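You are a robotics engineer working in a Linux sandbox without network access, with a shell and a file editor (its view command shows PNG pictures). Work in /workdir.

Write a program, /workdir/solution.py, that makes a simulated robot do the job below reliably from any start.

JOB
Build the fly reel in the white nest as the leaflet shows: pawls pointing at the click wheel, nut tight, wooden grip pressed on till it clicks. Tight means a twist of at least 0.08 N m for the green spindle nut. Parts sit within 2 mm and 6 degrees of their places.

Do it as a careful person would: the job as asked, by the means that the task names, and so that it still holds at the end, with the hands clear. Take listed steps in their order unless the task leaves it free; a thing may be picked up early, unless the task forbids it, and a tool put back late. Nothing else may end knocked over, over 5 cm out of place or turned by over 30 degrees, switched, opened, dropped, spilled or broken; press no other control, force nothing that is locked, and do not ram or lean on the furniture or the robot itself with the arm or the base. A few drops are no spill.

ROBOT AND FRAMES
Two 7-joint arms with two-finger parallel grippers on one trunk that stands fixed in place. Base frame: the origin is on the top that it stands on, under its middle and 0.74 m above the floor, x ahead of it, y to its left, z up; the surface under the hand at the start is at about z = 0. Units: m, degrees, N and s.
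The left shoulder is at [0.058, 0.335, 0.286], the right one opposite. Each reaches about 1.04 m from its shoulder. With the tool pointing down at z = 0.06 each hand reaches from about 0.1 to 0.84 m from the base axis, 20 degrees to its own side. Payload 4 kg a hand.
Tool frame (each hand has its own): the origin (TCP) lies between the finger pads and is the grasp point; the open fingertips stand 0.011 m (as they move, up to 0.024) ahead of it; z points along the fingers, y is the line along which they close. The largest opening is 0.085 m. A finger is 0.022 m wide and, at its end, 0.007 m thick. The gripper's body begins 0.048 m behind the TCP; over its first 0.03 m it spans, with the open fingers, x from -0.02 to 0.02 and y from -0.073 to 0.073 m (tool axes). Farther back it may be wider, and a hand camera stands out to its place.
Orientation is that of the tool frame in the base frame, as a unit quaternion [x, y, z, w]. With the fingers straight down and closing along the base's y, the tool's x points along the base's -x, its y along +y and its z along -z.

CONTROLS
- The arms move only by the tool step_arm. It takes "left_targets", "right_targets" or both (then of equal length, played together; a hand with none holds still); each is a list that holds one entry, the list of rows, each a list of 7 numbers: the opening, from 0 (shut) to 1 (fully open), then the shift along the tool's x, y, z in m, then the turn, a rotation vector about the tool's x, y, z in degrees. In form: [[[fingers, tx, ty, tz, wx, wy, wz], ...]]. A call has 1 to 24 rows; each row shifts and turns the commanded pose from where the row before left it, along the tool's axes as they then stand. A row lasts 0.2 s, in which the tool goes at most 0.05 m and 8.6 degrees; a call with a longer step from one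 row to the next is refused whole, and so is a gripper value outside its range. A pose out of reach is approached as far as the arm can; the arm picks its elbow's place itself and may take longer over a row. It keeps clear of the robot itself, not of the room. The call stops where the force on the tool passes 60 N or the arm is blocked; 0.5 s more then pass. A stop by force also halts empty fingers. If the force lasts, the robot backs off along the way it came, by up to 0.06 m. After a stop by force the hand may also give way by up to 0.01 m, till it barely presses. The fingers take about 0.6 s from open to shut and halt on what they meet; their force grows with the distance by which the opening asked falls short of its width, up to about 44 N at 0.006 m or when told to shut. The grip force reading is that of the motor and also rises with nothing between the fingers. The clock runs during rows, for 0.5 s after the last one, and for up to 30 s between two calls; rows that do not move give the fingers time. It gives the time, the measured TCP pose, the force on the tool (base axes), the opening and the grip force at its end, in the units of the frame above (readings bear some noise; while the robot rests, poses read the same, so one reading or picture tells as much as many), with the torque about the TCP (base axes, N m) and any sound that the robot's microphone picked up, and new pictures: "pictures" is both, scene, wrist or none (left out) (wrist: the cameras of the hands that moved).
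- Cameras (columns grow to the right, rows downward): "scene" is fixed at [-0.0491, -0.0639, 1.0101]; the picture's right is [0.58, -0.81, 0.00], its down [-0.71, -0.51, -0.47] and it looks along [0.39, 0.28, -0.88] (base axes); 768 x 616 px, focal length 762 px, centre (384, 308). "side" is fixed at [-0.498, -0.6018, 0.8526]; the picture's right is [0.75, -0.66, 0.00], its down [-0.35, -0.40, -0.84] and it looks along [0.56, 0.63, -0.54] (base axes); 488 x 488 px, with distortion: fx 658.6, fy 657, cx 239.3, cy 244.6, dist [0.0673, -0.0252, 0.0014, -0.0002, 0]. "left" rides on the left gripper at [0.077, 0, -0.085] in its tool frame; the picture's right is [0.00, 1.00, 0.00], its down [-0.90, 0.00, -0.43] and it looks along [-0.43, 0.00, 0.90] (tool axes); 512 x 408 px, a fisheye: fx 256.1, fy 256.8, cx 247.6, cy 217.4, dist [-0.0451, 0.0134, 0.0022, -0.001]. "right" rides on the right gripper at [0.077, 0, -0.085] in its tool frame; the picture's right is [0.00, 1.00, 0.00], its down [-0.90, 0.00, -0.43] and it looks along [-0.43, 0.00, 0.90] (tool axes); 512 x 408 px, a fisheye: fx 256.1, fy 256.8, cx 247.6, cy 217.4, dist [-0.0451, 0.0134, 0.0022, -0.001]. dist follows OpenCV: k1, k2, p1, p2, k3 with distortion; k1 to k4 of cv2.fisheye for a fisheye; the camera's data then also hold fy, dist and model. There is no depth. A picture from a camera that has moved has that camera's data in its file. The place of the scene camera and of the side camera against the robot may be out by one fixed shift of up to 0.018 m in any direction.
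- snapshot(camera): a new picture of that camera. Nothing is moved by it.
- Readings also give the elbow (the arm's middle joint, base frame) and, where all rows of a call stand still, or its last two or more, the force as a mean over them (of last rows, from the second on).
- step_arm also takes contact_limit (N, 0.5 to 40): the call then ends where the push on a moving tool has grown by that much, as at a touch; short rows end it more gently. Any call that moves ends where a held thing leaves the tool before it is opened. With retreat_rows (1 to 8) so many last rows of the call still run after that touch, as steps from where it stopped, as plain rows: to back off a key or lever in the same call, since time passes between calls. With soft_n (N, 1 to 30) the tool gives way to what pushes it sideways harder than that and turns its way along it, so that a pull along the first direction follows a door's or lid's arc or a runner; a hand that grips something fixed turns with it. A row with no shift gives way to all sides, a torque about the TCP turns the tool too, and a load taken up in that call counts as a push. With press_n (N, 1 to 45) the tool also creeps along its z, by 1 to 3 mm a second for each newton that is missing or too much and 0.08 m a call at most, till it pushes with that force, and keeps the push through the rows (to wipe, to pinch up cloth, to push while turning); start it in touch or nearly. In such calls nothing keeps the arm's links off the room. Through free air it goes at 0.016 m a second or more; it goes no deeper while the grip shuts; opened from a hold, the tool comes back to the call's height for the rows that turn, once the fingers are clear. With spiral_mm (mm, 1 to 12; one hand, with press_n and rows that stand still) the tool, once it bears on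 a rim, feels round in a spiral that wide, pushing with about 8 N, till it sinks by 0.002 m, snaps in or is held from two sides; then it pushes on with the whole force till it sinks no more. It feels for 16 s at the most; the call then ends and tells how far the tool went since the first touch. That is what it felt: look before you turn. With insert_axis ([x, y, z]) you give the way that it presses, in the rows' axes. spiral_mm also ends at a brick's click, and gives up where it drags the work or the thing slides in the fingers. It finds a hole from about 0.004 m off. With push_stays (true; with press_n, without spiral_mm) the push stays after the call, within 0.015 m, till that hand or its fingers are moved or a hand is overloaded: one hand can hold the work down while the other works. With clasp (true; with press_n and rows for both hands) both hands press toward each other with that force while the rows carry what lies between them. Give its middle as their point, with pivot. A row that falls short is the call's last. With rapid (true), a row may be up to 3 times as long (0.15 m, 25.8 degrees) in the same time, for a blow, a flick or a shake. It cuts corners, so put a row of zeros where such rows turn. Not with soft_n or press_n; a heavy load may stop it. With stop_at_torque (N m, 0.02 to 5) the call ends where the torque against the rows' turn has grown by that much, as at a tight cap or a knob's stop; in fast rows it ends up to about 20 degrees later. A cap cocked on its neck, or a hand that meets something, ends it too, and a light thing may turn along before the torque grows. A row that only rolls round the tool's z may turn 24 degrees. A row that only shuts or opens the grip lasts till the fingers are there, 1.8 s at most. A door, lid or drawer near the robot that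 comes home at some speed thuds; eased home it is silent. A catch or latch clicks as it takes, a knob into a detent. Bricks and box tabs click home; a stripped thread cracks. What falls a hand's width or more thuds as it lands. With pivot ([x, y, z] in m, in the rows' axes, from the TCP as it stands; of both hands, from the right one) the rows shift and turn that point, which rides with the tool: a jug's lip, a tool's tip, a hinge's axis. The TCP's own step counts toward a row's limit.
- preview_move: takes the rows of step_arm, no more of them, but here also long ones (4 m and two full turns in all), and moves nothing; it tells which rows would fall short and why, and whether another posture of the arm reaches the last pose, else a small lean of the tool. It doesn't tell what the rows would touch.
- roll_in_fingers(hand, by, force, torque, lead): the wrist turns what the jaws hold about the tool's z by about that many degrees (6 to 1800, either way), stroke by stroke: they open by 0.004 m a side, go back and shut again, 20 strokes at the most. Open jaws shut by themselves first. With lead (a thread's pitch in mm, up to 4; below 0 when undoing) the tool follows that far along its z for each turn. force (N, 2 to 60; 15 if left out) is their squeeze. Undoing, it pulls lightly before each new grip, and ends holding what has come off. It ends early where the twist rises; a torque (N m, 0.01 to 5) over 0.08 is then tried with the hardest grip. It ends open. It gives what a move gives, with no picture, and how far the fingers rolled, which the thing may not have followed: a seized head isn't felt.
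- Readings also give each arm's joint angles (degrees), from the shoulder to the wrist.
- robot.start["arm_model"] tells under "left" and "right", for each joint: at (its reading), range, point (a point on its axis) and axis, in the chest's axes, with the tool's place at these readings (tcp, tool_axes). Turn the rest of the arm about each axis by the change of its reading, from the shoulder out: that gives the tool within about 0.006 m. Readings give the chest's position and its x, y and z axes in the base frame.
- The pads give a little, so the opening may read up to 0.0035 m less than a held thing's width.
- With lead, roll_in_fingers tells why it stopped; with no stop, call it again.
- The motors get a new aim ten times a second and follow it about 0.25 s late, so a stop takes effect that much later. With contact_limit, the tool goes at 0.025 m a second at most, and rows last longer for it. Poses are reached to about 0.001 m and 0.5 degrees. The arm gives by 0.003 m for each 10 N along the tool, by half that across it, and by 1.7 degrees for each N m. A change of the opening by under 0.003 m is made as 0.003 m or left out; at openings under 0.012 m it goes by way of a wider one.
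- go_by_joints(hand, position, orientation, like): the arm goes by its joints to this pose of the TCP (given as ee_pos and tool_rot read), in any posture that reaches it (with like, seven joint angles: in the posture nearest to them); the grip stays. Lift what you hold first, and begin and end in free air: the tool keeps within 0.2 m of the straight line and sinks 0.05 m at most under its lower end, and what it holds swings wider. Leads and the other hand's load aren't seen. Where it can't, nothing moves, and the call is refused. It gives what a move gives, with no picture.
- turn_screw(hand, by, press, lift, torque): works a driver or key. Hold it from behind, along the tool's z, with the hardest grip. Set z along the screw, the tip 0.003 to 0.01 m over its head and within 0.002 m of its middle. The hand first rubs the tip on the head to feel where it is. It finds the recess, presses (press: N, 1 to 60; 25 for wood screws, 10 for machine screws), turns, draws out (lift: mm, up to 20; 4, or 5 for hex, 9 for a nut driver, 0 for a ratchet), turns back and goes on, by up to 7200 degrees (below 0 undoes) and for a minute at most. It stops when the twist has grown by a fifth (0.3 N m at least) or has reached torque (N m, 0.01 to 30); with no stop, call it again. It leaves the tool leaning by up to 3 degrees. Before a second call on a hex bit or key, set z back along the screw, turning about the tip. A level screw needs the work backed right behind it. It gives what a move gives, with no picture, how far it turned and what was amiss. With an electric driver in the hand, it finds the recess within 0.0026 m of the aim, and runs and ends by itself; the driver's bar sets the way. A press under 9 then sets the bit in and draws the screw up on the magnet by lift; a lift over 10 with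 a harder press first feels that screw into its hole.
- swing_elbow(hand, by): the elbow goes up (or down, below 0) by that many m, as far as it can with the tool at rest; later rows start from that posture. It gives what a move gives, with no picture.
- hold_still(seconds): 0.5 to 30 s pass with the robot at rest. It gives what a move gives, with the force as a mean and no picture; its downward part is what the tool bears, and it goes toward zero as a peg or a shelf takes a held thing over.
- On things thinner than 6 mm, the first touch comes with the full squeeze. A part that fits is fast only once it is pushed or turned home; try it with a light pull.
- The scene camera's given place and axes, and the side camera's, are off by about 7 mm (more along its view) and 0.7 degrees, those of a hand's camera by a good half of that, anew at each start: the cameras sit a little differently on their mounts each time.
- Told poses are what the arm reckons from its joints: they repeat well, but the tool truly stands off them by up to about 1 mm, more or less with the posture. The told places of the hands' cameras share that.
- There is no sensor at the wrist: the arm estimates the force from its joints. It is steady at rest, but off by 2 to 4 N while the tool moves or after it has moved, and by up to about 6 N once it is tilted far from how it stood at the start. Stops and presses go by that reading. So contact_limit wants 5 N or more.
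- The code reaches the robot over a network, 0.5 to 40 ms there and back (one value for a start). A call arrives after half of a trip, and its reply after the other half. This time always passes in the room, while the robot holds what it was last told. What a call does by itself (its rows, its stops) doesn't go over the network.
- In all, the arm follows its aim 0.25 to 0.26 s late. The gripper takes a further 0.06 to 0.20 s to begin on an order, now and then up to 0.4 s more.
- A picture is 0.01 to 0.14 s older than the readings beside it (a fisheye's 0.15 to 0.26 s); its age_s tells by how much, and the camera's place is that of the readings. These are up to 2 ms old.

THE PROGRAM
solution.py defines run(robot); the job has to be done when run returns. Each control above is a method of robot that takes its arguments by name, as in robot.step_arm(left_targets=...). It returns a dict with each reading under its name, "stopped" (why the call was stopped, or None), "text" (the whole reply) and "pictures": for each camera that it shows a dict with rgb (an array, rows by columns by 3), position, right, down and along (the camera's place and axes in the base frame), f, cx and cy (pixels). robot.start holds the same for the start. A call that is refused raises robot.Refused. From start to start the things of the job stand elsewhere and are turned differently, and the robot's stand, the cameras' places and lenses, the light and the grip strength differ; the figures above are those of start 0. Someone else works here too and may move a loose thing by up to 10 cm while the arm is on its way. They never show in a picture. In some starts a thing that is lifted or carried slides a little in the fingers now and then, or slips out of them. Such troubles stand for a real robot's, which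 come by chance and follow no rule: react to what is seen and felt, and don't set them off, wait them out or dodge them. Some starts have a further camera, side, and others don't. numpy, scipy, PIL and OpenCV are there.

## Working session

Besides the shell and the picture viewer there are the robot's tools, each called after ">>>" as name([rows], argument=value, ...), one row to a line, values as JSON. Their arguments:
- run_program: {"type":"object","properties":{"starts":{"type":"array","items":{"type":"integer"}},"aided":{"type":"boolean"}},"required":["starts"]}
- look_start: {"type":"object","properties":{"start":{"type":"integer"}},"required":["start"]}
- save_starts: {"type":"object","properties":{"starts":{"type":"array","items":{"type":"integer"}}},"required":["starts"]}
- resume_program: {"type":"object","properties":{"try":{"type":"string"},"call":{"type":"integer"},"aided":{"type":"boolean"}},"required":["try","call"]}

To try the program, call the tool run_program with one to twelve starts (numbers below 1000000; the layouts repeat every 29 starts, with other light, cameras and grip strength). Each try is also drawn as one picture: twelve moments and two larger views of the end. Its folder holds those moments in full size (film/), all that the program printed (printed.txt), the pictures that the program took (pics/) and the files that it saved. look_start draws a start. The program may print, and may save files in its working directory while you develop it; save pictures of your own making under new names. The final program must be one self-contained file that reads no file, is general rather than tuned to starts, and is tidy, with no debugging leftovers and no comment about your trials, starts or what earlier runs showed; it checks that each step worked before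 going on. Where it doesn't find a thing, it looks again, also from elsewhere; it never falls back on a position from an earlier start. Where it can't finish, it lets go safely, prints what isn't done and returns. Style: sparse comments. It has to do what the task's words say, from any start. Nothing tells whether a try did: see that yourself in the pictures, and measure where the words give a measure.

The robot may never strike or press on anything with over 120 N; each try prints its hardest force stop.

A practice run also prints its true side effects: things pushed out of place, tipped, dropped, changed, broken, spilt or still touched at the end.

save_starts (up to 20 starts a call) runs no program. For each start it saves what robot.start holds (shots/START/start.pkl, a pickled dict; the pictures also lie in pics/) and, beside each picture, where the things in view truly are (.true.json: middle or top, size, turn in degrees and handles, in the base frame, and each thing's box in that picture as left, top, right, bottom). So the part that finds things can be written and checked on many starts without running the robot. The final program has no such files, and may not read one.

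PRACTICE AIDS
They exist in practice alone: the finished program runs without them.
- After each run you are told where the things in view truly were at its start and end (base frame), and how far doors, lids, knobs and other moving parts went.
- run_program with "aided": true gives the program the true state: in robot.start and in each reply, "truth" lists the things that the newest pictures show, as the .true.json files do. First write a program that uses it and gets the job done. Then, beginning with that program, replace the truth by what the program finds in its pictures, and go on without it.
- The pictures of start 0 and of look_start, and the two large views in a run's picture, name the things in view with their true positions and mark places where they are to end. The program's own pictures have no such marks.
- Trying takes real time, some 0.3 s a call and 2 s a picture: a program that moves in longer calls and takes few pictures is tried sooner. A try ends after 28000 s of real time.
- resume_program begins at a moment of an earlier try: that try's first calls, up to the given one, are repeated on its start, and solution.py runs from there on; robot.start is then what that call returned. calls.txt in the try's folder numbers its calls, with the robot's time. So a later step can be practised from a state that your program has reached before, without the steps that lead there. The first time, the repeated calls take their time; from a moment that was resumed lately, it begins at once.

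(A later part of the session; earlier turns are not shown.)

```bash
cd /workdir && cat mk.sh && wc -l src/*.py && ls runs | tail -20
```

```text
#!/bin/sh
# mk.sh | mk.sh final | mk.sh resume RUN STATE
cd /workdir
if [ "$1" = final ]; then cat src/a_core.py src/b_parts.py src/c_cell.py src/d_job.py | grep -v '# dev$' > solution.py
else cat src/a_core.py src/b_parts.py src/c_cell.py src/dev_keep.py src/d_job.py > solution.py; fi
if [ "$1" = resume ]; then python3 - "$2" "$3" <<'PY'
import sys,glob,pickle,base64,zlib
f=sorted(glob.glob(f'runs/{sys.argv[1]}*/states.pkl'))[-1]
label,n,b=pickle.load(open(f,'rb'))[int(sys.argv[2])]
open('solution.py','a').write(f'\nRESUME=({n},{base64.b64encode(zlib.compress(b))!r})\n')
print('resume',f.split('/')[1],'call',n,label)
PY
fi
python3 -c "import solution" && wc -l solution.py
  427 src/a_core.py
  294 src/b_parts.py
  301 src/c_cell.py
  588 src/d_job.py
   38 src/dev_exp.py
   74 src/dev_keep.py
   15 src/dev_survey.py
 1737 total
045_start61
045_start62
045_start63
045_start64
045_start65
046_start58
047_start65
047_start66
047_start67
047_start68
047_start69
047_start70
047_start71
047_start72
048_start70
049_start70
050_start67
050_start73
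050_start74
050_start75
```

```bash
cd /workdir && cat src/a_core.py
```

```text
"""Builds the fly reel in the white nest, in the leaflet's order."""
import itertools
import math
from dataclasses import dataclass, field, replace

import cv2
import numpy as np
from scipy.optimize import least_squares
from scipy.spatial import cKDTree
from scipy.spatial.transform import Rotation

MM = 0.001
UP = np.array([0.0, 0.0, 1.0])

# Nest axes: x towards the frame's foot, y to the left. Sizes in m.
SCREWS = np.array([[60, 58, 6.4], [60, -58, 6.4], [-60, -58, 6.4], [-60, 58, 6.4]]) * MM
PEGS = np.array([[51.6, 10.6], [51.6, -10.6], [-16.6, 52.8], [-16.6, -52.8], [-57, 0]]) * MM
PLATE_TOP = 6 * MM
SEAT = np.array([-2.4 * MM, 0, PLATE_TOP])
TRAVEL_Z = 0.105
WRIST = 0.31  # behind the TCP
STIFFNESS = 2000.0  # of the arm along the tool, in N/m
SAG = 0.11 * MM  # how far the hand gives outwards for each N that it pushes down


class Trouble(Exception):
    """A step that cannot be finished."""


    """A part is not where or as it should be; the step starts over."""


def wrap(deg):
    return (deg + 180.0) % 360.0 - 180.0


def heading(v):
    return math.degrees(math.atan2(v[1], v[0]))


def toward(deg):
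    return np.array([math.cos(math.radians(deg)), math.sin(math.radians(deg)), 0.0])


def rot_z(deg):
    c, s, _ = toward(deg)
    return np.array([[c, -s, 0], [s, c, 0], [0, 0, 1.0]])


def rot_y(deg):
    c, s, _ = toward(deg)
    return np.array([[c, 0, s], [0, 1.0, 0], [-s, 0, c]])


def flat(v):
    return float(np.hypot(v[0], v[1]))


def at_height(p, z):
    return np.array([p[0], p[1], z])


@dataclass
class Pose:
    p: np.ndarray
    R: np.ndarray

    def __matmul__(self, other):
        if isinstance(other, Pose):
            return Pose(self.p + self.R @ other.p, self.R @ other.R)
        return np.asarray(other, float) @ self.R.T + self.p

    def inv(self):
        return Pose(-self.R.T @ self.p, self.R.T)

    def shifted(self, d):
        return Pose(self.p + d, self.R)

    @property
    def yaw(self):
        return heading(self.R[:, 0])


def placed(p, yaw=0.0):
    return Pose(np.array(p, float), rot_z(yaw))


def raised(pose, by):
    return pose.shifted(UP * by)


def hand_pose(p, az, lean=0.0):
    """Fingers down, the camera on the side az; a lean above 0 lowers the camera."""
    return Pose(np.array(p, float), rot_z(az) @ rot_y(lean) @ np.diag([1.0, -1.0, -1.0]))


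def hand_angles(pose):
    az = heading(pose.R[:, 1]) + 90.0
    return az, math.degrees(math.atan2(-pose.R[2, 0], -pose.R[2, 2]))


def nudged(pose, six):
    return pose @ Pose(np.asarray(six[:3]), Rotation.from_rotvec(six[3:]).as_matrix())


def tip_reach(width):
    """How far the fingertips stand ahead of the TCP."""
    return float(np.interp(width, [0, 0.017, 0.03, 0.051, 0.085], [0.0242, 0.0242, 0.0235, 0.0209, 0.0113]))


class View:
    """A picture of a hand's fisheye camera."""

    def __init__(self, picture, fix, gains):
        axes = np.array([picture['right'], picture['down'], picture['along']], float).T
        self.told = Pose(np.array(picture['position'], float), Rotation.from_matrix(axes).as_matrix())
        self.pose = nudged(self.told, fix)
        self.rgb = picture['rgb'].astype(np.float32) * np.float32(gains)
        self.f = np.array([picture['f'], picture.get('fy', picture['f'])])
        self.c = np.array([picture['cx'], picture['cy']])
        self.k = np.r_[np.asarray(picture['dist'], float)[3::-1], 1.0]

    def project(self, points, pose=None):
        pose = pose or self.pose
        q = (np.asarray(points, float) - pose.p) @ pose.R
        r = np.hypot(q[..., 0], q[..., 1]) + 1e-12
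        t = np.arctan2(r, q[..., 2])
        return q[..., :2] * (t * np.polyval(self.k, t * t) / r)[..., None] * self.f + self.c

    def sees(self, points, edge=6):
        uv = self.project(points)
        h, w = self.rgb.shape[:2]
        inside = (uv[..., 0] > edge) & (uv[..., 0] < w - edge) & (uv[..., 1] > edge) & (uv[..., 1] < h - edge)
        return inside & (np.linalg.norm((uv - self.c) / self.f, axis=-1) < 0.97)

    def sample(self, points, image=None):
        uv = self.project(points).astype(np.float32)
        image = self.rgb if image is None else image
        grid = uv.reshape(-1, uv.shape[-2], 2)
        out = cv2.remap(image, grid[..., 0], grid[..., 1], cv2.INTER_LINEAR, borderMode=cv2.BORDER_REPLICATE)
        return out.reshape(uv.shape[:-1] + image.shape[2:])


def plan_grid(centre, half, step):
    g = np.arange(-round(half / step), round(half / step) + 1) * step
    x, y = np.meshgrid(g, g)
    return np.stack([x, y, np.zeros_like(x)], -1) + centre


def disc(radius):
    return cv2.getStructuringElement(cv2.MORPH_ELLIPSE, (2 * radius + 1, 2 * radius + 1))


class Arm:
    def __init__(self, robot, side):
        self.robot, self.side = robot, side
        self.sign = 1.0 if side == 'left' else -1.0
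        self.shoulder = np.array(robot.start['chest position']) + robot.start['arm_model'][side]['point'][1]
        self.fix = np.zeros(6)
        self.gains = np.ones(3)
        self.mounts = []
        self.opening = 0.085
        self.parked = False
        self.nest = None
        self.heard = ''
        self.read(robot.start)
        self.aim, self.steady = self.pose, 0

    def read(self, reply):
        self.reply = reply
        self.pose = Pose(np.array(reply[self.side + '_ee_pos']),
                         Rotation.from_quat(reply[self.side + '_tool_rot']).as_matrix())
        self.width = reply[self.side + '_grip_width']
        self.force = np.array(reply[self.side + '_wrist_force'])
        self.joints = reply[self.side + '_joint angles']
        self.heard += str(reply.get('heard') or '')

    def slack(self, pose):
        """How far the wrist is from the nearest and the farthest that the elbow allows."""
        stretch = np.linalg.norm(pose @ [0, 0, -WRIST] - self.shoulder)
        return min(stretch - 0.243, 0.722 - stretch)

    def twist(self, pose):
        """The camera's side against the arm's direction; the wrist cannot go round through 180."""
        return wrap(hand_angles(pose)[0] - heading(pose.p - self.shoulder))

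    def rows(self, poses, step=0.045, turn=8.0, start=None):
        rows, last = [], start or self.aim
        for goal in poses:
            (az0, lean0), (az1, lean1) = hand_angles(last), hand_angles(goal)
            swing = wrap(az1 - az0)
            n = max(1, math.ceil(max(np.linalg.norm(goal.p - last.p) / step, math.hypot(swing, lean1 - lean0) / turn)))
            first = last
            for k in np.arange(1, n + 1) / n:
                pose = goal if k == 1 else hand_pose(first.p + k * (goal.p - first.p), az0 + k * swing,
                                                     lean0 + k * (lean1 - lean0))
                d = last.inv() @ pose
                rows.append([min(1.0, self.opening / 0.085), *d.p, *Rotation.from_matrix(d.R).as_rotvec(degrees=True)])
                last = pose
        return [[float(v) for v in row] for row in rows]

    def can_follow(self, poses):
        rows = self.rows(poses, step=0.15, turn=45.0)
        if len(rows) > 24:
            rows = self.rows(poses, step=0.5, turn=90.0)
        text = self.robot.preview_move(**{self.side + '_targets': [rows]})['text']
        if 'short' in text: print('   preview', len(rows), text[:260])  # dev
        return 'short' not in text

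    def move(self, *poses, step=0.045, rest=0, look=False, loaded=False, **options):
        """Goes through the poses; tells whether the hand got there."""
        rows = self.rows(poses, step) + [[min(1.0, self.opening / 0.085)] + [0.0] * 6] * max(rest, 2 * look)
        goal = poses[-1] if poses else self.aim
        self.parked = False
        for i in range(0, len(rows), 24):
            if look and i + 24 >= len(rows):
                options['pictures'] = 'wrist'
            self.read(self.robot.step_arm(**{self.side + '_targets': [rows[i:i + 24]]}, **options))
            short = self.reply['stopped'] or 'out of reach' in self.reply['text']
            if short:
                break
        miss = goal.inv() @ self.pose
        there = not short and np.linalg.norm(miss.p) < 0.007 and np.trace(miss.R) > 2.997
        if short and 'contact_limit' in options:
            self.aim, self.steady = Pose(at_height(goal.p, self.pose.p[2]), goal.R), min(self.steady, 2)
        elif not short and (loaded or 'contact_limit' in options):
            self.aim = goal
        elif there:
            # The commanded pose is only reckoned; the readings pull that reckoning into line.
            self.steady += 1
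            share = max(1 / (self.steady + 1), 0.15) * (np.linalg.norm(self.force) < 4 or self.steady < 3)
            self.aim = nudged(goal, share * np.r_[miss.p, Rotation.from_matrix(miss.R).as_rotvec()])
        else:
            print('   SHORT', goal.p * 1000, np.round(hand_angles(goal)), self.pose.p * 1000, np.round(hand_angles(self.pose)), self.force, self.joints, extras(self.reply))  # dev
            self.follow()
        return there

    def follow(self, reply=None):
        """Takes the measured pose as the commanded one, after a move that the robot led itself."""
        self.read(reply or self.reply)
        self.aim, self.steady = self.pose, 0

    def settle(self, goal):
        """Comes down on the goal in steps, making up for what the hand lags."""
        for height in (0.004, 0.002, 0.0, 0.0):
            self.move(raised(goal, height), step=0.003, rest=1)
            if not height and flat(self.pose.p - goal.p) < 0.0004:
                break
            self.aim = Pose(at_height(self.pose.p, self.aim.p[2]), self.aim.R)

    @property
    def wrist_over(self):
        return self.joints[5] < 0 or abs(self.joints[4]) > 120

    @property
    def cramped(self):
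        return self.wrist_over or self.joints[1] < 5 or abs(self.joints[2]) > 70

    def unwind(self, pose):
        """Goes by the joints to a pose in free air, with the elbow upright."""
        outward = heading(pose.p - self.shoulder)
        upright = [-self.sign * outward, 20, 0, 85, 0, 75, -self.sign * self.twist(pose)]
        stages = [(pose, upright)]
        if self.wrist_over:
            # The wrist comes back over only while the hand is nearly in line with the forearm.
            level = Pose(pose.p, rot_z(outward) @ rot_y(-45) @ rot_z(-outward) @ pose.R)
            stages[:0] = [(level, list(self.joints)), (level, upright)]
        for goal, like in stages:
            try:
                self.follow(self.robot.go_by_joints(hand=self.side, position=goal.p.tolist(), like=like,
                                                    orientation=Rotation.from_matrix(goal.R).as_quat().tolist()))
            except self.robot.Refused:
                print(f'The {self.side} arm keeps its posture.')
            print('   unwound', self.joints)  # dev

    def feel_round(self):
        """Lets the held part search for its hole with a light push."""
        self.follow(self.robot.step_arm(**{self.side + '_targets': [[[0.0] * 7] * 3]}, press_n=8, spiral_mm=3))
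        print('   spiral', extras(self.reply), self.force)  # dev
        for _ in range(3):
            if self.force[2] > 3:
                self.move(raised(self.aim, self.force[2] / STIFFNESS), rest=1)
                self.follow()

    def view(self):
        picture = (self.reply.get('pictures') or {}).get(self.side)
        if picture is None or self.reply['stopped']:
            self.move(rest=1)
            picture = self.robot.snapshot(camera=self.side)['pictures'][self.side]
        view = View(picture, self.fix, self.gains)
        view.truth = self.reply.get('truth')  # dev
        mount = view.told.inv() @ self.pose
        self.mounts.append(np.r_[mount.p, Rotation.from_matrix(mount.R).as_rotvec()])
        view.hand = nudged(view.told, np.median(self.mounts, axis=0))
        return view

    def look(self, *poses, **options):
        self.move(*poses, look=True, **options)
        return self.view()

    def jaws(self, opening, look=False):
        self.opening = opening
        self.move(rest=6, look=look)

    def spread(self, gap):
        """Sets the fingertips for pushing. Asked a little wider, the jaws stay put and do not readjust as a load splays them."""
        self.jaws(gap)
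        self.opening = self.width + 0.0014 if gap else 0.0

    def ease(self):
        """Takes back the part of the last push that the hand could not follow."""
        if self.pose.p[2] > self.aim.p[2] + MM:
            self.move(Pose(at_height(self.aim.p, self.pose.p[2]), self.aim.R))

    def press(self, top, enough):
        """Pushes straight down in steps, the fingertips towards the height top; gives how far above it they last bore."""
        start, idle, gap, seat = self.aim, self.force[2], self.width, top + tip_reach(self.width)
        inward = toward(heading(self.shoulder - start.p))
        push, gain, missing = 0.0, math.inf, self.pose.p[2] - seat
        while push < 50 and missing > -0.004 and self.aim.p[2] > seat - 0.04 and not enough(missing, gain, push):
            step = min(0.004, (54 - push) / STIFFNESS)
            lean = SAG * (push + 0.5 * step * STIFFNESS) * inward
            self.move(Pose(at_height(start.p + lean, self.aim.p[2] - step), start.R), rest=1, loaded=True)
            print('    push', round(self.force[2] - idle, 1), round((self.pose.p[2] - seat) * 1000, 1), (self.pose.p - start.p)[:2] * 1000, self.force[:2], round(self.width * 1000, 1), self.heard)  # dev
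            if self.reply['stopped'] or self.width > gap + 0.0035:
                break
            push, gain, missing = self.force[2] - idle, seat + missing - self.pose.p[2], self.pose.p[2] - seat
        self.move(Pose(at_height(start.p, self.pose.p[2]), start.R), step=0.008, loaded=True)
        return missing

    def turning(self, start, goal, fresh):
        """Poses that turn the hand on the spot to the goal's orientation, the way the wrist can go."""
        now = self.twist(start)
        if fresh:
            guess = -self.sign * self.joints[6] / 0.8
            now = guess + wrap(now - guess)
        (az0, lean0), (az1, lean1) = hand_angles(start), hand_angles(goal)
        drift = wrap(heading(goal.p - self.shoulder) - heading(start.p - self.shoulder))
        swing = self.twist(goal) + drift - now
        if abs(now + wrap(swing) - drift) < 190:
            swing = min(swing, wrap(swing), key=abs)
        n = max(1, math.ceil(abs(swing) / 90))
        return [hand_pose(start.p, az0 + swing * k / n, lean0 + (lean1 - lean0) * k / n) for k in range(1, n + 1)]


def screw_spots(view, points):
    """Where the picture shows the nest's dark screw heads near these points."""
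    grey = view.rgb.mean(2)
    dark = (grey < 0.55 * cv2.morphologyEx(grey, cv2.MORPH_CLOSE, disc(11))).astype(np.uint8)
    _, labels, stats, centres = cv2.connectedComponentsWithStats(dark)
    rows, columns = np.indices(grey.shape)
    found = {}
    for j, point in enumerate(points):
        scale = view.f[0] / np.linalg.norm(point - view.pose.p)
        if not view.sees(point, 12):
            continue
        off = np.linalg.norm(centres - view.project(point), axis=1)
        area = stats[:, 4] / (math.pi * (0.004 * scale) ** 2)
        off[(area < 0.3) | (area > 1.7)] = 1e9
        if off.min() > 0.02 * scale:
            continue
        core = (labels == off.argmin()).astype(np.uint8)
        patch = cv2.dilate(core, disc(2))
        around = grey[cv2.dilate(patch, disc(1)) > patch]
        if around.min() > 0.65 * np.median(around):
            light, low = 0.9 * np.median(around), 1.2 * np.percentile(grey[core > 0], 30)
            weight = np.clip((light - grey) / (light - low), 0, 1) * patch
            found[j] = np.array([(weight * columns).sum(), (weight * rows).sum()]) / weight.sum()
    return found


def find_nest(view):
    grid = plan_grid(at_height(view.pose.p, SCREWS[0, 2]), 0.42, 0.0015)
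    grey = view.sample(grid).mean(2) * view.sees(grid)
    light = cv2.morphologyEx(grey, cv2.MORPH_CLOSE, disc(6))
    dark = (grey < 0.62 * light) & (light > 0.7 * np.percentile(grey, 95))
    _, _, stats, centres = cv2.connectedComponentsWithStats(dark.astype(np.uint8))
    spots = [grid[0, 0] + np.r_[c * 0.0015, 0] for c, s in zip(centres, stats) if 8 < s[4] < 70 and max(s[2:4]) < 14]
    if len(spots) < 3:
        return None
    spots = np.array(spots)
    inner = plan_grid(UP * PLATE_TOP, 0.045, 0.005)
    best = (0, None)
    for a, b in itertools.permutations(spots, 2):
        if abs(flat(a - b) - 0.118) > 0.009:
            continue
        yaw = heading(a - b) - 90
        nest = placed(at_height((a + b) / 2 - 0.06 * toward(yaw), 0), yaw)
        hits = (np.linalg.norm((nest @ SCREWS)[:, None] - spots, axis=2).min(1) < 0.008).sum()
        face = view.sample(nest @ inner).mean(2)
        if hits < 3 or np.percentile(face, 20) < 0.8 * np.median(face):
            continue
        score = hits + np.median(face) / 100
        if score > best[0]:
            best = (score, nest)
    return best[1]


def peg_shade(views, nest):
    """How much darker the plate is where this pose of the nest has its pegs."""
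    feet = np.c_[PEGS, np.full(len(PEGS), PLATE_TOP + 2 * MM)][:, None] + plan_grid(0, 0.002, 0.001).reshape(-1, 3)
    shade = []
    for view in views:
        grey = view.rgb.mean(2)
        ratio = grey / (cv2.morphologyEx(grey, cv2.MORPH_CLOSE, disc(14)) + 1)
        shade.append(1 - view.sample(nest @ feet, ratio).mean(1))
    return np.median(shade, axis=0).mean()


def fit_mount(views, nest):
    """The camera's true seat on the hand and the nest's pose, from the screws in several pictures."""
    def misses(x, seen):
        screws = placed(at_height(x[6:8], 0), x[8]) @ SCREWS
        out = [v.project(screws[j], nudged(v.told, x[:6])) - uv for v, spots in seen for j, uv in spots.items()]
        return np.r_[np.ravel(out), x[:3] * 40, x[3:6] * 20]

    x = np.r_[np.zeros(6), nest.p[:2], nest.yaw]
    for _ in range(2):
        for view in views:
            view.pose = nudged(view.told, x[:6])
        seen = [(v, screw_spots(v, placed(at_height(x[6:8], 0), x[8]) @ SCREWS)) for v in views]
        if sum(len(spots) >= 3 for _, spots in seen) < 3:
            return None
        fit = least_squares(misses, x, args=(seen,), loss='soft_l1', f_scale=0.5, x_scale=[MM] * 8 + [0.1])
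        x = fit.x
    return x[:6], placed(at_height(x[6:8], 0), x[8]), float(np.percentile(np.abs(fit.fun), 80))
```

```bash
cd /workdir && cat src/b_parts.py
```

```text
def ring(radius, *heights, at=(0, 0), n=32):
    """Circles round an upright axis; sizes in mm."""
    circle = np.array([toward(360 * k / n) for k in range(n)]) * radius + [*at, 0]
    return np.vstack([circle + UP * z for z in heights]) * MM


def block(xs, ys, zs):
    return np.array(list(itertools.product(xs, ys, zs))) * MM


def twice(cloud):
    return [cloud, cloud * [-1, -1, 1]]


@dataclass(eq=False)
class Kind:
    """A part: convex pieces, each with the colour mix in which it stands out, and how it is held."""
    name: str
    pieces: list
    radius: float = 0.0
    top: float = 0.0
    tint: tuple = None
    width: float = 0.0
    hold_z: float = 0.0
    hold_x: float = 0.0
    hold_y: float = 0.0
    hold_back: float = 0.0  # along the fingers' width, away from x
    sides: tuple = tuple(range(0, 360, 15))
    turns: bool = False
    bulk: np.ndarray = None
    least: float = 0.3
    righting: tuple = None  # the hand's lean and shift, the turn, and the kind that this makes of it

    def __post_init__(self):
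        self.points = np.vstack([cloud for cloud, _ in self.pieces])
        if self.bulk is None:
            self.bulk = self.points[::3]
        self.extent = float(np.linalg.norm(self.bulk[:, :2], axis=1).max())


GREY = np.ones(3) / 120
GREEN = np.array([-0.5, 1, -0.5]) / 30
BRONZE = np.array([1, 0, -1]) / 55
BRASS = np.array([0.5, 0.5, -1]) / 35
RED = np.array([1, -2, 1]) / 55
BLUE = np.array([0.6, -1.6, 1]) / 30
BROWN = np.array([1, -1, 0]) / 25 - GREY / 2
STEEL = np.array([1, -0.4, 0]) / 50

# Part axes: z up through the hole, x towards the foot, tip, blade, pin or wide end.
FLOOR = 4 * MM
PAWL_PIN = np.array([0, -23.2, 0]) * MM
SPRING_POST = np.array([-22.3, -31.2, 0]) * MM
GRIP_PIN = np.array([38.2, 0, 0]) * MM
GRIP_LENGTH = 25 * MM
PIN_TIPS = [np.vstack([ring(r, z, at=at, n=12), ring(0.7, z + 1.1, at=at, n=12)]) for at, r, z in (
    (PAWL_PIN[:2] / MM, 1.85, 12), (SPRING_POST[:2] / MM, 1.85, 12), ((15.9, -28), 1.2, 10.4), ((15.9, -34.3), 1.2, 10.4))]
PAWL_TOP = np.vstack([ring(6, 8), block([10.3], [0], [8])])
GRIP_HALVES = [ring(6.15, 0, 13), np.vstack([ring(6.15, 13), ring(7.6, 22), ring(6, 24.3), ring(2, 25)])]
HALF_TURN = placed([0, 0, 0], 180)
LAID = Pose(np.array([-12.5, 0, 6.1]) * MM, rot_y(86))

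WEIGHT = ring(5.2, 25.2, 30, at=-GRIP_PIN[:2] / MM)
PIN = ring(2, 31, 39, at=GRIP_PIN[:2] / MM, n=12)

FRAME = Kind('frame', [(ring(50, 0, 10, n=72), GREEN), (ring(48.1, 9.8, n=72), -GREY), (ring(6.5, 4.1), STEEL),
                       (block([51, 62], [-5.5, 5.5], [0, 30]), GREEN)]
             + [(pin, STEEL) for tip in PIN_TIPS for pin in twice(tip)],
             0.05, 0.01, (-0.54, 0.27), width=0.008, hold_z=0.033, turns=True, least=0.25,
             bulk=np.vstack([ring(50, 10, n=60), ring(2, 20, 40, 60, n=4), block([52], [-5, 5], [30]),
                             block([66], range(-35, 36, 7), [20, 38])] + [p[::4] for t in PIN_TIPS for p in twice(t)]))
WHEEL = Kind('click wheel', [(ring(11.4, 0, 7), BRONZE), (ring(11.4, 7), BRONZE), (ring(4.15, 7), -BRONZE)],
             0.012, 0.007, (0.33, 0.41), width=0.023, hold_z=0.0018)
PAWL = Kind('pawl', [(np.vstack([PAWL_TOP, PAWL_TOP * [1, 1, 0]]), RED), (PAWL_TOP, RED), (ring(2.2, 8), -RED)],
            0.006, 0.008, (0.8, 0.08), width=0.012, hold_z=0.0045, hold_back=0.004, sides=(165, 180, 150, -25), turns=True)
SPRING = Kind('spring', [(ring(5.5, 0, 8), BLUE - GREY / 3), (ring(5.5, 8), BLUE), (ring(2.3, 8), -GREY),
                         (block([6, 42], [-0.8, 0.8], [0, 8]), BLUE - GREY / 3)],
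              0.0055, 0.008, (-0.21, -0.38), width=0.011, hold_z=0.0045, sides=(0, 15, -15), turns=True,
              bulk=np.vstack([ring(5.5, 8, n=10), block(range(6, 43, 6), [0], [8])]))
BEARING = Kind('bearing', [(ring(7.9, 8), GREY), (ring(4.1, 8), -GREY)],
               0.008, 0.008, (0.04, 0.05), width=0.016, hold_z=0.0018, least=0.5)
SPACER = Kind('spacer', [(ring(7, 0, 14), BRASS), (ring(7, 14), GREY), (ring(4.2, 14), -GREY)],
              0.007, 0.014, (0.12, 0.44), width=0.0136, hold_z=0.003, least=0.4)
SPOOL = Kind('spool', [(ring(49, 25.2, n=72), GREY), (ring(4.5, 35.2), -GREY), (WEIGHT, BRASS),
                       (ring(5, 25.2, 27.4, at=GRIP_PIN[:2] / MM), BRASS)]
             + [(ring(3.5, 25.5, at=26 * toward(a)[:2], n=12), BRONZE - GREY) for a in range(15, 360, 30)],
             0.049, 0.025, width=0.023, hold_z=0.027, turns=True, least=0.4,
             bulk=np.vstack([ring(49, 12, 25, n=48), ring(11, 34, n=8), WEIGHT[::4], PIN[::3]]))
NUT = Kind('nut', [(np.vstack([ring(10.8, 0, 12), ring(5, 14.3)]), GREEN - GREY / 3), (ring(10.8, 12), GREEN)],
           0.011, 0.012, (-0.56, 0.29), width=0.0215, hold_z=0.003)
GRIP = Kind('grip', [(half, BROWN) for half in GRIP_HALVES], 0.0077, 0.02, (0.33, 0.17), width=0.015, hold_z=0.012)
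LYING_GRIP = Kind('grip', [(LAID @ half, BROWN) for half in GRIP_HALVES], 0.007, 0.008, GRIP.tint, width=0.015,
                  hold_z=0.0012, hold_x=0.0095, sides=(180, 165, 195), turns=True, righting=(-55, 0.0, 86, GRIP))
SCREW = Kind('screw', [(ring(4, 0), -GREY)], 0.005)
RUSTY = Kind('rusty bearing', [(ring(11, 0, 11), BROWN), (ring(4, 11), -GREY)], 0.011, 0.011)


def on_its_side(kind, pieces, roll=0.0):
    """The kind as it may lie after a fall, x along its hole. Turned most of the way, it drops back on its foot."""
    laid = Pose(np.array([-kind.top / 2, 0, kind.width / 2]), rot_y(90) @ rot_z(roll))
    pieces = [(laid @ cloud, mix) for cloud, mix in pieces]
    across = np.vstack([cloud for cloud, _ in pieces])[:, 1]
    return Kind(kind.name, pieces, (kind.top + kind.width) / 4, 0.7 * kind.width, kind.tint, width=np.ptp(across),
                hold_y=(across.min() + across.max()) / 2, hold_z=0.0 if kind is SPRING else 0.0013, sides=(0,), turns=True,
                righting=(0, 0.012 - kind.top / 2, 60, kind))


LYING_WHEEL = on_its_side(WHEEL, WHEEL.pieces[:1])
LYING_PAWL = on_its_side(PAWL, PAWL.pieces[:1], 54.4)
LYING_SPRING = on_its_side(SPRING, SPRING.pieces[::3], 83.6)
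LYING_BEARING = on_its_side(BEARING, [(ring(8, 0, 8), GREY)])
LYING_SPACER = replace(on_its_side(SPACER, SPACER.pieces[:1]), tint=(0.2, 0.72))
LYING_NUT = on_its_side(NUT, NUT.pieces[:1])
UPTURNED_NUT = replace(NUT, pieces=[(ring(10.8, 2.3, 14.3), GREEN - GREY / 3), (ring(10.8, 14.3), GREEN), (ring(4, 14.3), -GREEN)],
                       hold_z=0.004, righting=(20, 0.005, 80, LYING_NUT))
FALLEN = [LYING_WHEEL, LYING_PAWL, LYING_SPRING, LYING_BEARING, LYING_SPACER, LYING_NUT, UPTURNED_NUT]
ALIKE_BOTH_WAYS = [SPOOL, LYING_WHEEL, LYING_BEARING, LYING_SPACER]
AS_LAID_OUT = {kind.name: kind for kind in (FRAME, WHEEL, PAWL, SPRING, BEARING, SPACER, SPOOL, NUT, LYING_GRIP)}


class Outline:
    """The edges that a part at this pose would have in a picture."""

    def __init__(self, kind, view, pose):
        points, normals, mixes = [], [], []
        for cloud, mix in kind.pieces:
            corners = view.project(pose @ cloud).astype(np.float32)
            loop = cv2.convexHull(corners, returnPoints=False)[:, 0]
            loop = np.r_[loop, loop[0]]
            sides = np.diff(corners[loop], axis=0)
            lengths = np.linalg.norm(sides, axis=1) + 1e-9
            ends = np.cumsum(lengths)
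            stops = np.linspace(0, ends[-1], int(np.clip(ends[-1] / 1.5, 8, 120)), endpoint=False)
            i = np.searchsorted(ends, stops, side='right')
            rest = ((ends[i] - stops) / lengths[i])[:, None]
            points.append(rest * cloud[loop[i]] + (1 - rest) * cloud[loop[i + 1]])
            normals.append(sides[i, ::-1] * [1, -1] / lengths[i, None])
            mixes.append(np.tile(mix, (len(stops), 1)))
        points = np.vstack(points)
        self.view, self.normals, self.mixes = view, np.vstack(normals), np.vstack(mixes)
        self.uv = view.project(pose @ points)
        self.seen = view.sees(pose @ points, 3)
        moves = [*np.eye(3), np.cross(UP, points) * math.radians(1)]
        self.slopes = np.stack([(view.project(pose @ (points + 1e-4 * d)) - self.uv) / 1e-4 for d in moves])

    def shade(self, uv):
        rgb = cv2.remap(self.view.rgb, uv.astype(np.float32), None, cv2.INTER_LINEAR, borderMode=cv2.BORDER_REPLICATE)
        return (rgb * self.mixes).sum(-1)

    def support(self, moves, gap=1.0):
        """For each move (x, y, z, turn), how well the picture bears out each edge point."""
        uv = self.uv + np.tensordot(moves, self.slopes, 1)
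        return np.tanh(self.shade(uv - gap * self.normals) - self.shade(uv + gap * self.normals)) * self.seen


def fit(kind, views, pose, span=0.003, swing=0.0, backlit=False):
    """The pose near the given one whose outline fits the pictures best, and its score (1 at most)."""
    def best_move(start, moves, gap):
        outlines = [Outline(kind, view, start) for view in views]
        support = np.hstack([outline.support(moves, gap) for outline in outlines])
        score = (np.maximum(support, -0.5 * support) if backlit else support).mean(1)
        move = moves[score.argmax()]
        return float(score.max()), start @ placed(move[:3], move[3])

    pixel = min(np.linalg.norm(view.pose.p - pose.p) / view.f[0] for view in views)
    step = min(1.5 * pixel, span)
    turn = min(12.0, math.degrees(2 * step / max(np.abs(cloud[:, :2]).max() for cloud, _ in kind.pieces)))
    shifts = plan_grid(0, span, step).reshape(-1, 3)
    moves = np.c_[shifts, np.zeros(len(shifts))]
    count = math.ceil(swing / turn) if kind.turns else 0
    score, pose = max((best_move(pose @ placed([0, 0, 0], k * turn), moves, 1.6) for k in range(-count, count + 1)),
                      key=lambda found: found[0])
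    five = np.linspace(-1, 1, 5)
    moves = np.array(list(itertools.product(five * step, five * step, [0], five * turn if kind.turns else [0])))
    for scale in (1, 0.4, 0.15):
        score, pose = best_move(pose, moves * scale, 1.0)
    return pose, score


def polish(kind, view, pose):
    """Sets a fitted outline on the picture's edges to a fraction of a pixel."""
    steps = np.linspace(-2.5, 2.5, 11)
    for _ in range(3):
        outline = Outline(kind, view, pose)
        shades = outline.shade(outline.uv + steps[:, None, None] * outline.normals)
        edges = np.maximum(shades[:-1] - shades[1:], 1e-6) ** 2
        offsets = (steps[1:] - 0.25) @ edges / edges.sum(0)
        trust = np.sqrt(np.minimum(edges.sum(0) / np.percentile(edges.sum(0), 60), 1))
        slopes = np.c_[(outline.slopes[[0, 1, 3]] * outline.normals).sum(-1).T, np.ones(len(trust))]
        x, y, turn, _ = least_squares(lambda move: trust * (slopes @ move - offsets), np.zeros(4),
                                      loss='soft_l1', f_scale=0.3, x_scale=[MM, MM, 1, 1]).x
        pose = pose @ placed([x, y, 0], turn)
    return pose


def tints(rgb):
    return -np.diff(np.log(rgb + 8), axis=-1)


def peaks(image, least, apart):
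    tops = (image > least) & (image >= cv2.dilate(image, disc(apart)))
    centres = cv2.connectedComponentsWithStats(tops.astype(np.uint8))[3][1:]
    return sorted(np.round(centres[:, ::-1]).astype(int).tolist(), key=lambda at: -image[tuple(at)])


def band(image, inner, outer):
    """The mean of the image over a ring round each pixel."""
    r = np.linalg.norm(plan_grid(0, math.ceil(outer), 1), axis=2)
    kernel = np.float32((r >= inner) & (r <= outer))
    return cv2.filter2D(np.float32(image), -1, kernel / kernel.sum())


def spot(kind, view, centre, half):
    """Places round the centre where the picture has this part's colour and size."""
    grid = plan_grid(at_height(centre, centre[2] + kind.top), half, MM)
    rgb = view.sample(grid)
    tint, r = tints(rgb), kind.radius / MM
    if kind is BEARING:
        grey = np.log(rgb.mean(2) + 8)
        face = band(grey, 5, 7)
        likeness = np.minimum(face - band(grey, 0, 2.5), 5 * (face - band(grey, 9, 11)) + 0.2)
        likeness *= 2 * (band(np.linalg.norm(tint - kind.tint, axis=2), 5, 7) < 0.13)
    elif kind is LYING_BEARING:
        grey = np.log(rgb.mean(2) + 8)
        likeness = 1.5 * (band(grey, 0, 4) - band(grey, 11, 14)) * (band(np.linalg.norm(tint - kind.tint, axis=2), 0, 4) < 0.13)
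    elif kind is SPOOL:
        holes = tint.sum(2) > 0.42
        likeness = 4 * (band(holes, 24, 28) - band(holes, 30, 35) - band(holes, 14, 21))
    else:
        alike = np.linalg.norm(tint - kind.tint, axis=2) < 0.05 + 0.27 * np.linalg.norm(kind.tint)
        likeness = band(alike, 0, r) - band(alike, r + 5, r + 8)
    return [grid[i, j] - UP * kind.top for i, j in peaks(likeness * view.sees(grid), 0.35, max(8, round(r)))[:12]]


def pin_side(view, pose):
    """The spool's pose, turned half round if x points to the counterweight, whose top is of one even shade."""
    face = plan_grid(0, 3.3 * MM, 0.6 * MM).reshape(-1, 3)
    faces = face[np.linalg.norm(face, axis=1) < 3.4 * MM] + plan_grid(UP * 0.03, 0.8 * MM, 0.8 * MM).reshape(-1, 1, 3)
    unevenness = []
    for side in (GRIP_PIN, -GRIP_PIN):
        rgb = view.sample(pose @ (faces + side))
        brass = (tints(rgb)[..., 1] > 0.25).mean(1) > 0.5
        unevenness.append(np.log(rgb[..., :2].mean(2) + 8).std(1)[brass].min(initial=0.03))
    return pose @ HALF_TURN if unevenness[0] < unevenness[1] else pose


@dataclass(eq=False)
class Part:
    kind: Kind
    pose: Pose
    score: float = 0.0
    failed: list = field(default_factory=list)
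    stops: list = field(default_factory=list)
    slant: np.ndarray = 0.0  # of the line in which it was sighted, for each m of height


def identify(kind, view, p, fallen=()):
    """Fits a part of this kind, turned any way, to a spot of the picture; fallen are other ways it may lie."""
    if kind is SPOOL:
        centred = fit(kind, [view], placed(p), 0.004, 15)[0]
        pose = max((centred @ placed([0, 0, 0], a) for a in range(0, 180, 30)),
                   key=lambda turned: Outline(kind, view, turned).support(np.zeros((1, 4))).mean())
        return Part(kind, *fit(kind, [view], pin_side(view, pose), 0.002))
    if kind is FRAME:
        rivals = [Part(kind, *fit(kind, [view], fit(kind, [view], placed(p), 0.012)[0], 0.002, 180))]
    else:
        rivals = [Part(kind, *fit(kind, [view], placed(p), 0.007, 180))]
    if kind in (FRAME, LYING_GRIP):
        rivals.append(Part(kind, *fit(kind, [view], rivals[0].pose @ HALF_TURN, 0.002, 10)))
    if kind is LYING_GRIP:
        away = at_height(p - view.pose.p, 0) / (view.pose.p[2] - p[2])
        rivals += [Part(rival, *fit(rival, [view], placed(p - lift * away), 0.006))
                   for rival, lift in ((GRIP, 0.005), (RUSTY, 0.0))]
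    rivals += [Part(rival, *fit(rival, [view], placed(p), 0.007, 180)) for rival in fallen]
    return max(rivals, key=lambda rival: rival.score - 0.04 * (rival.kind in fallen))


def perch(part, views):
    """The part's pose, raised along its line of sight to where the pictures agree; it may have landed on something."""
    def agreement(z):
        scores = sorted(fit(part.kind, [view], part.pose.shifted(z * part.slant), 0.0005)[1] for view in views)
        return np.mean(scores[-4:]) - 0.03 * (z > 0)

    return part.pose.shifted(max([0.0, *np.arange(0.003, 0.016, 0.0015)], key=agreement) * part.slant)


def overlap(a, b):
    """Whether a takes up b's place or stands in the line in which b was sighted."""
    higher = a.pose.p[2] + a.kind.top - b.pose.p[2] - b.kind.top
    return (flat(a.pose.p - b.pose.p) < a.kind.radius + b.kind.radius - 0.003
            or flat(a.pose.p - b.pose.p - higher * b.slant) < a.kind.radius
            or np.linalg.norm((a.pose @ a.kind.bulk - b.pose.p)[:, :2], axis=1).min() < b.kind.radius - 0.001)
```

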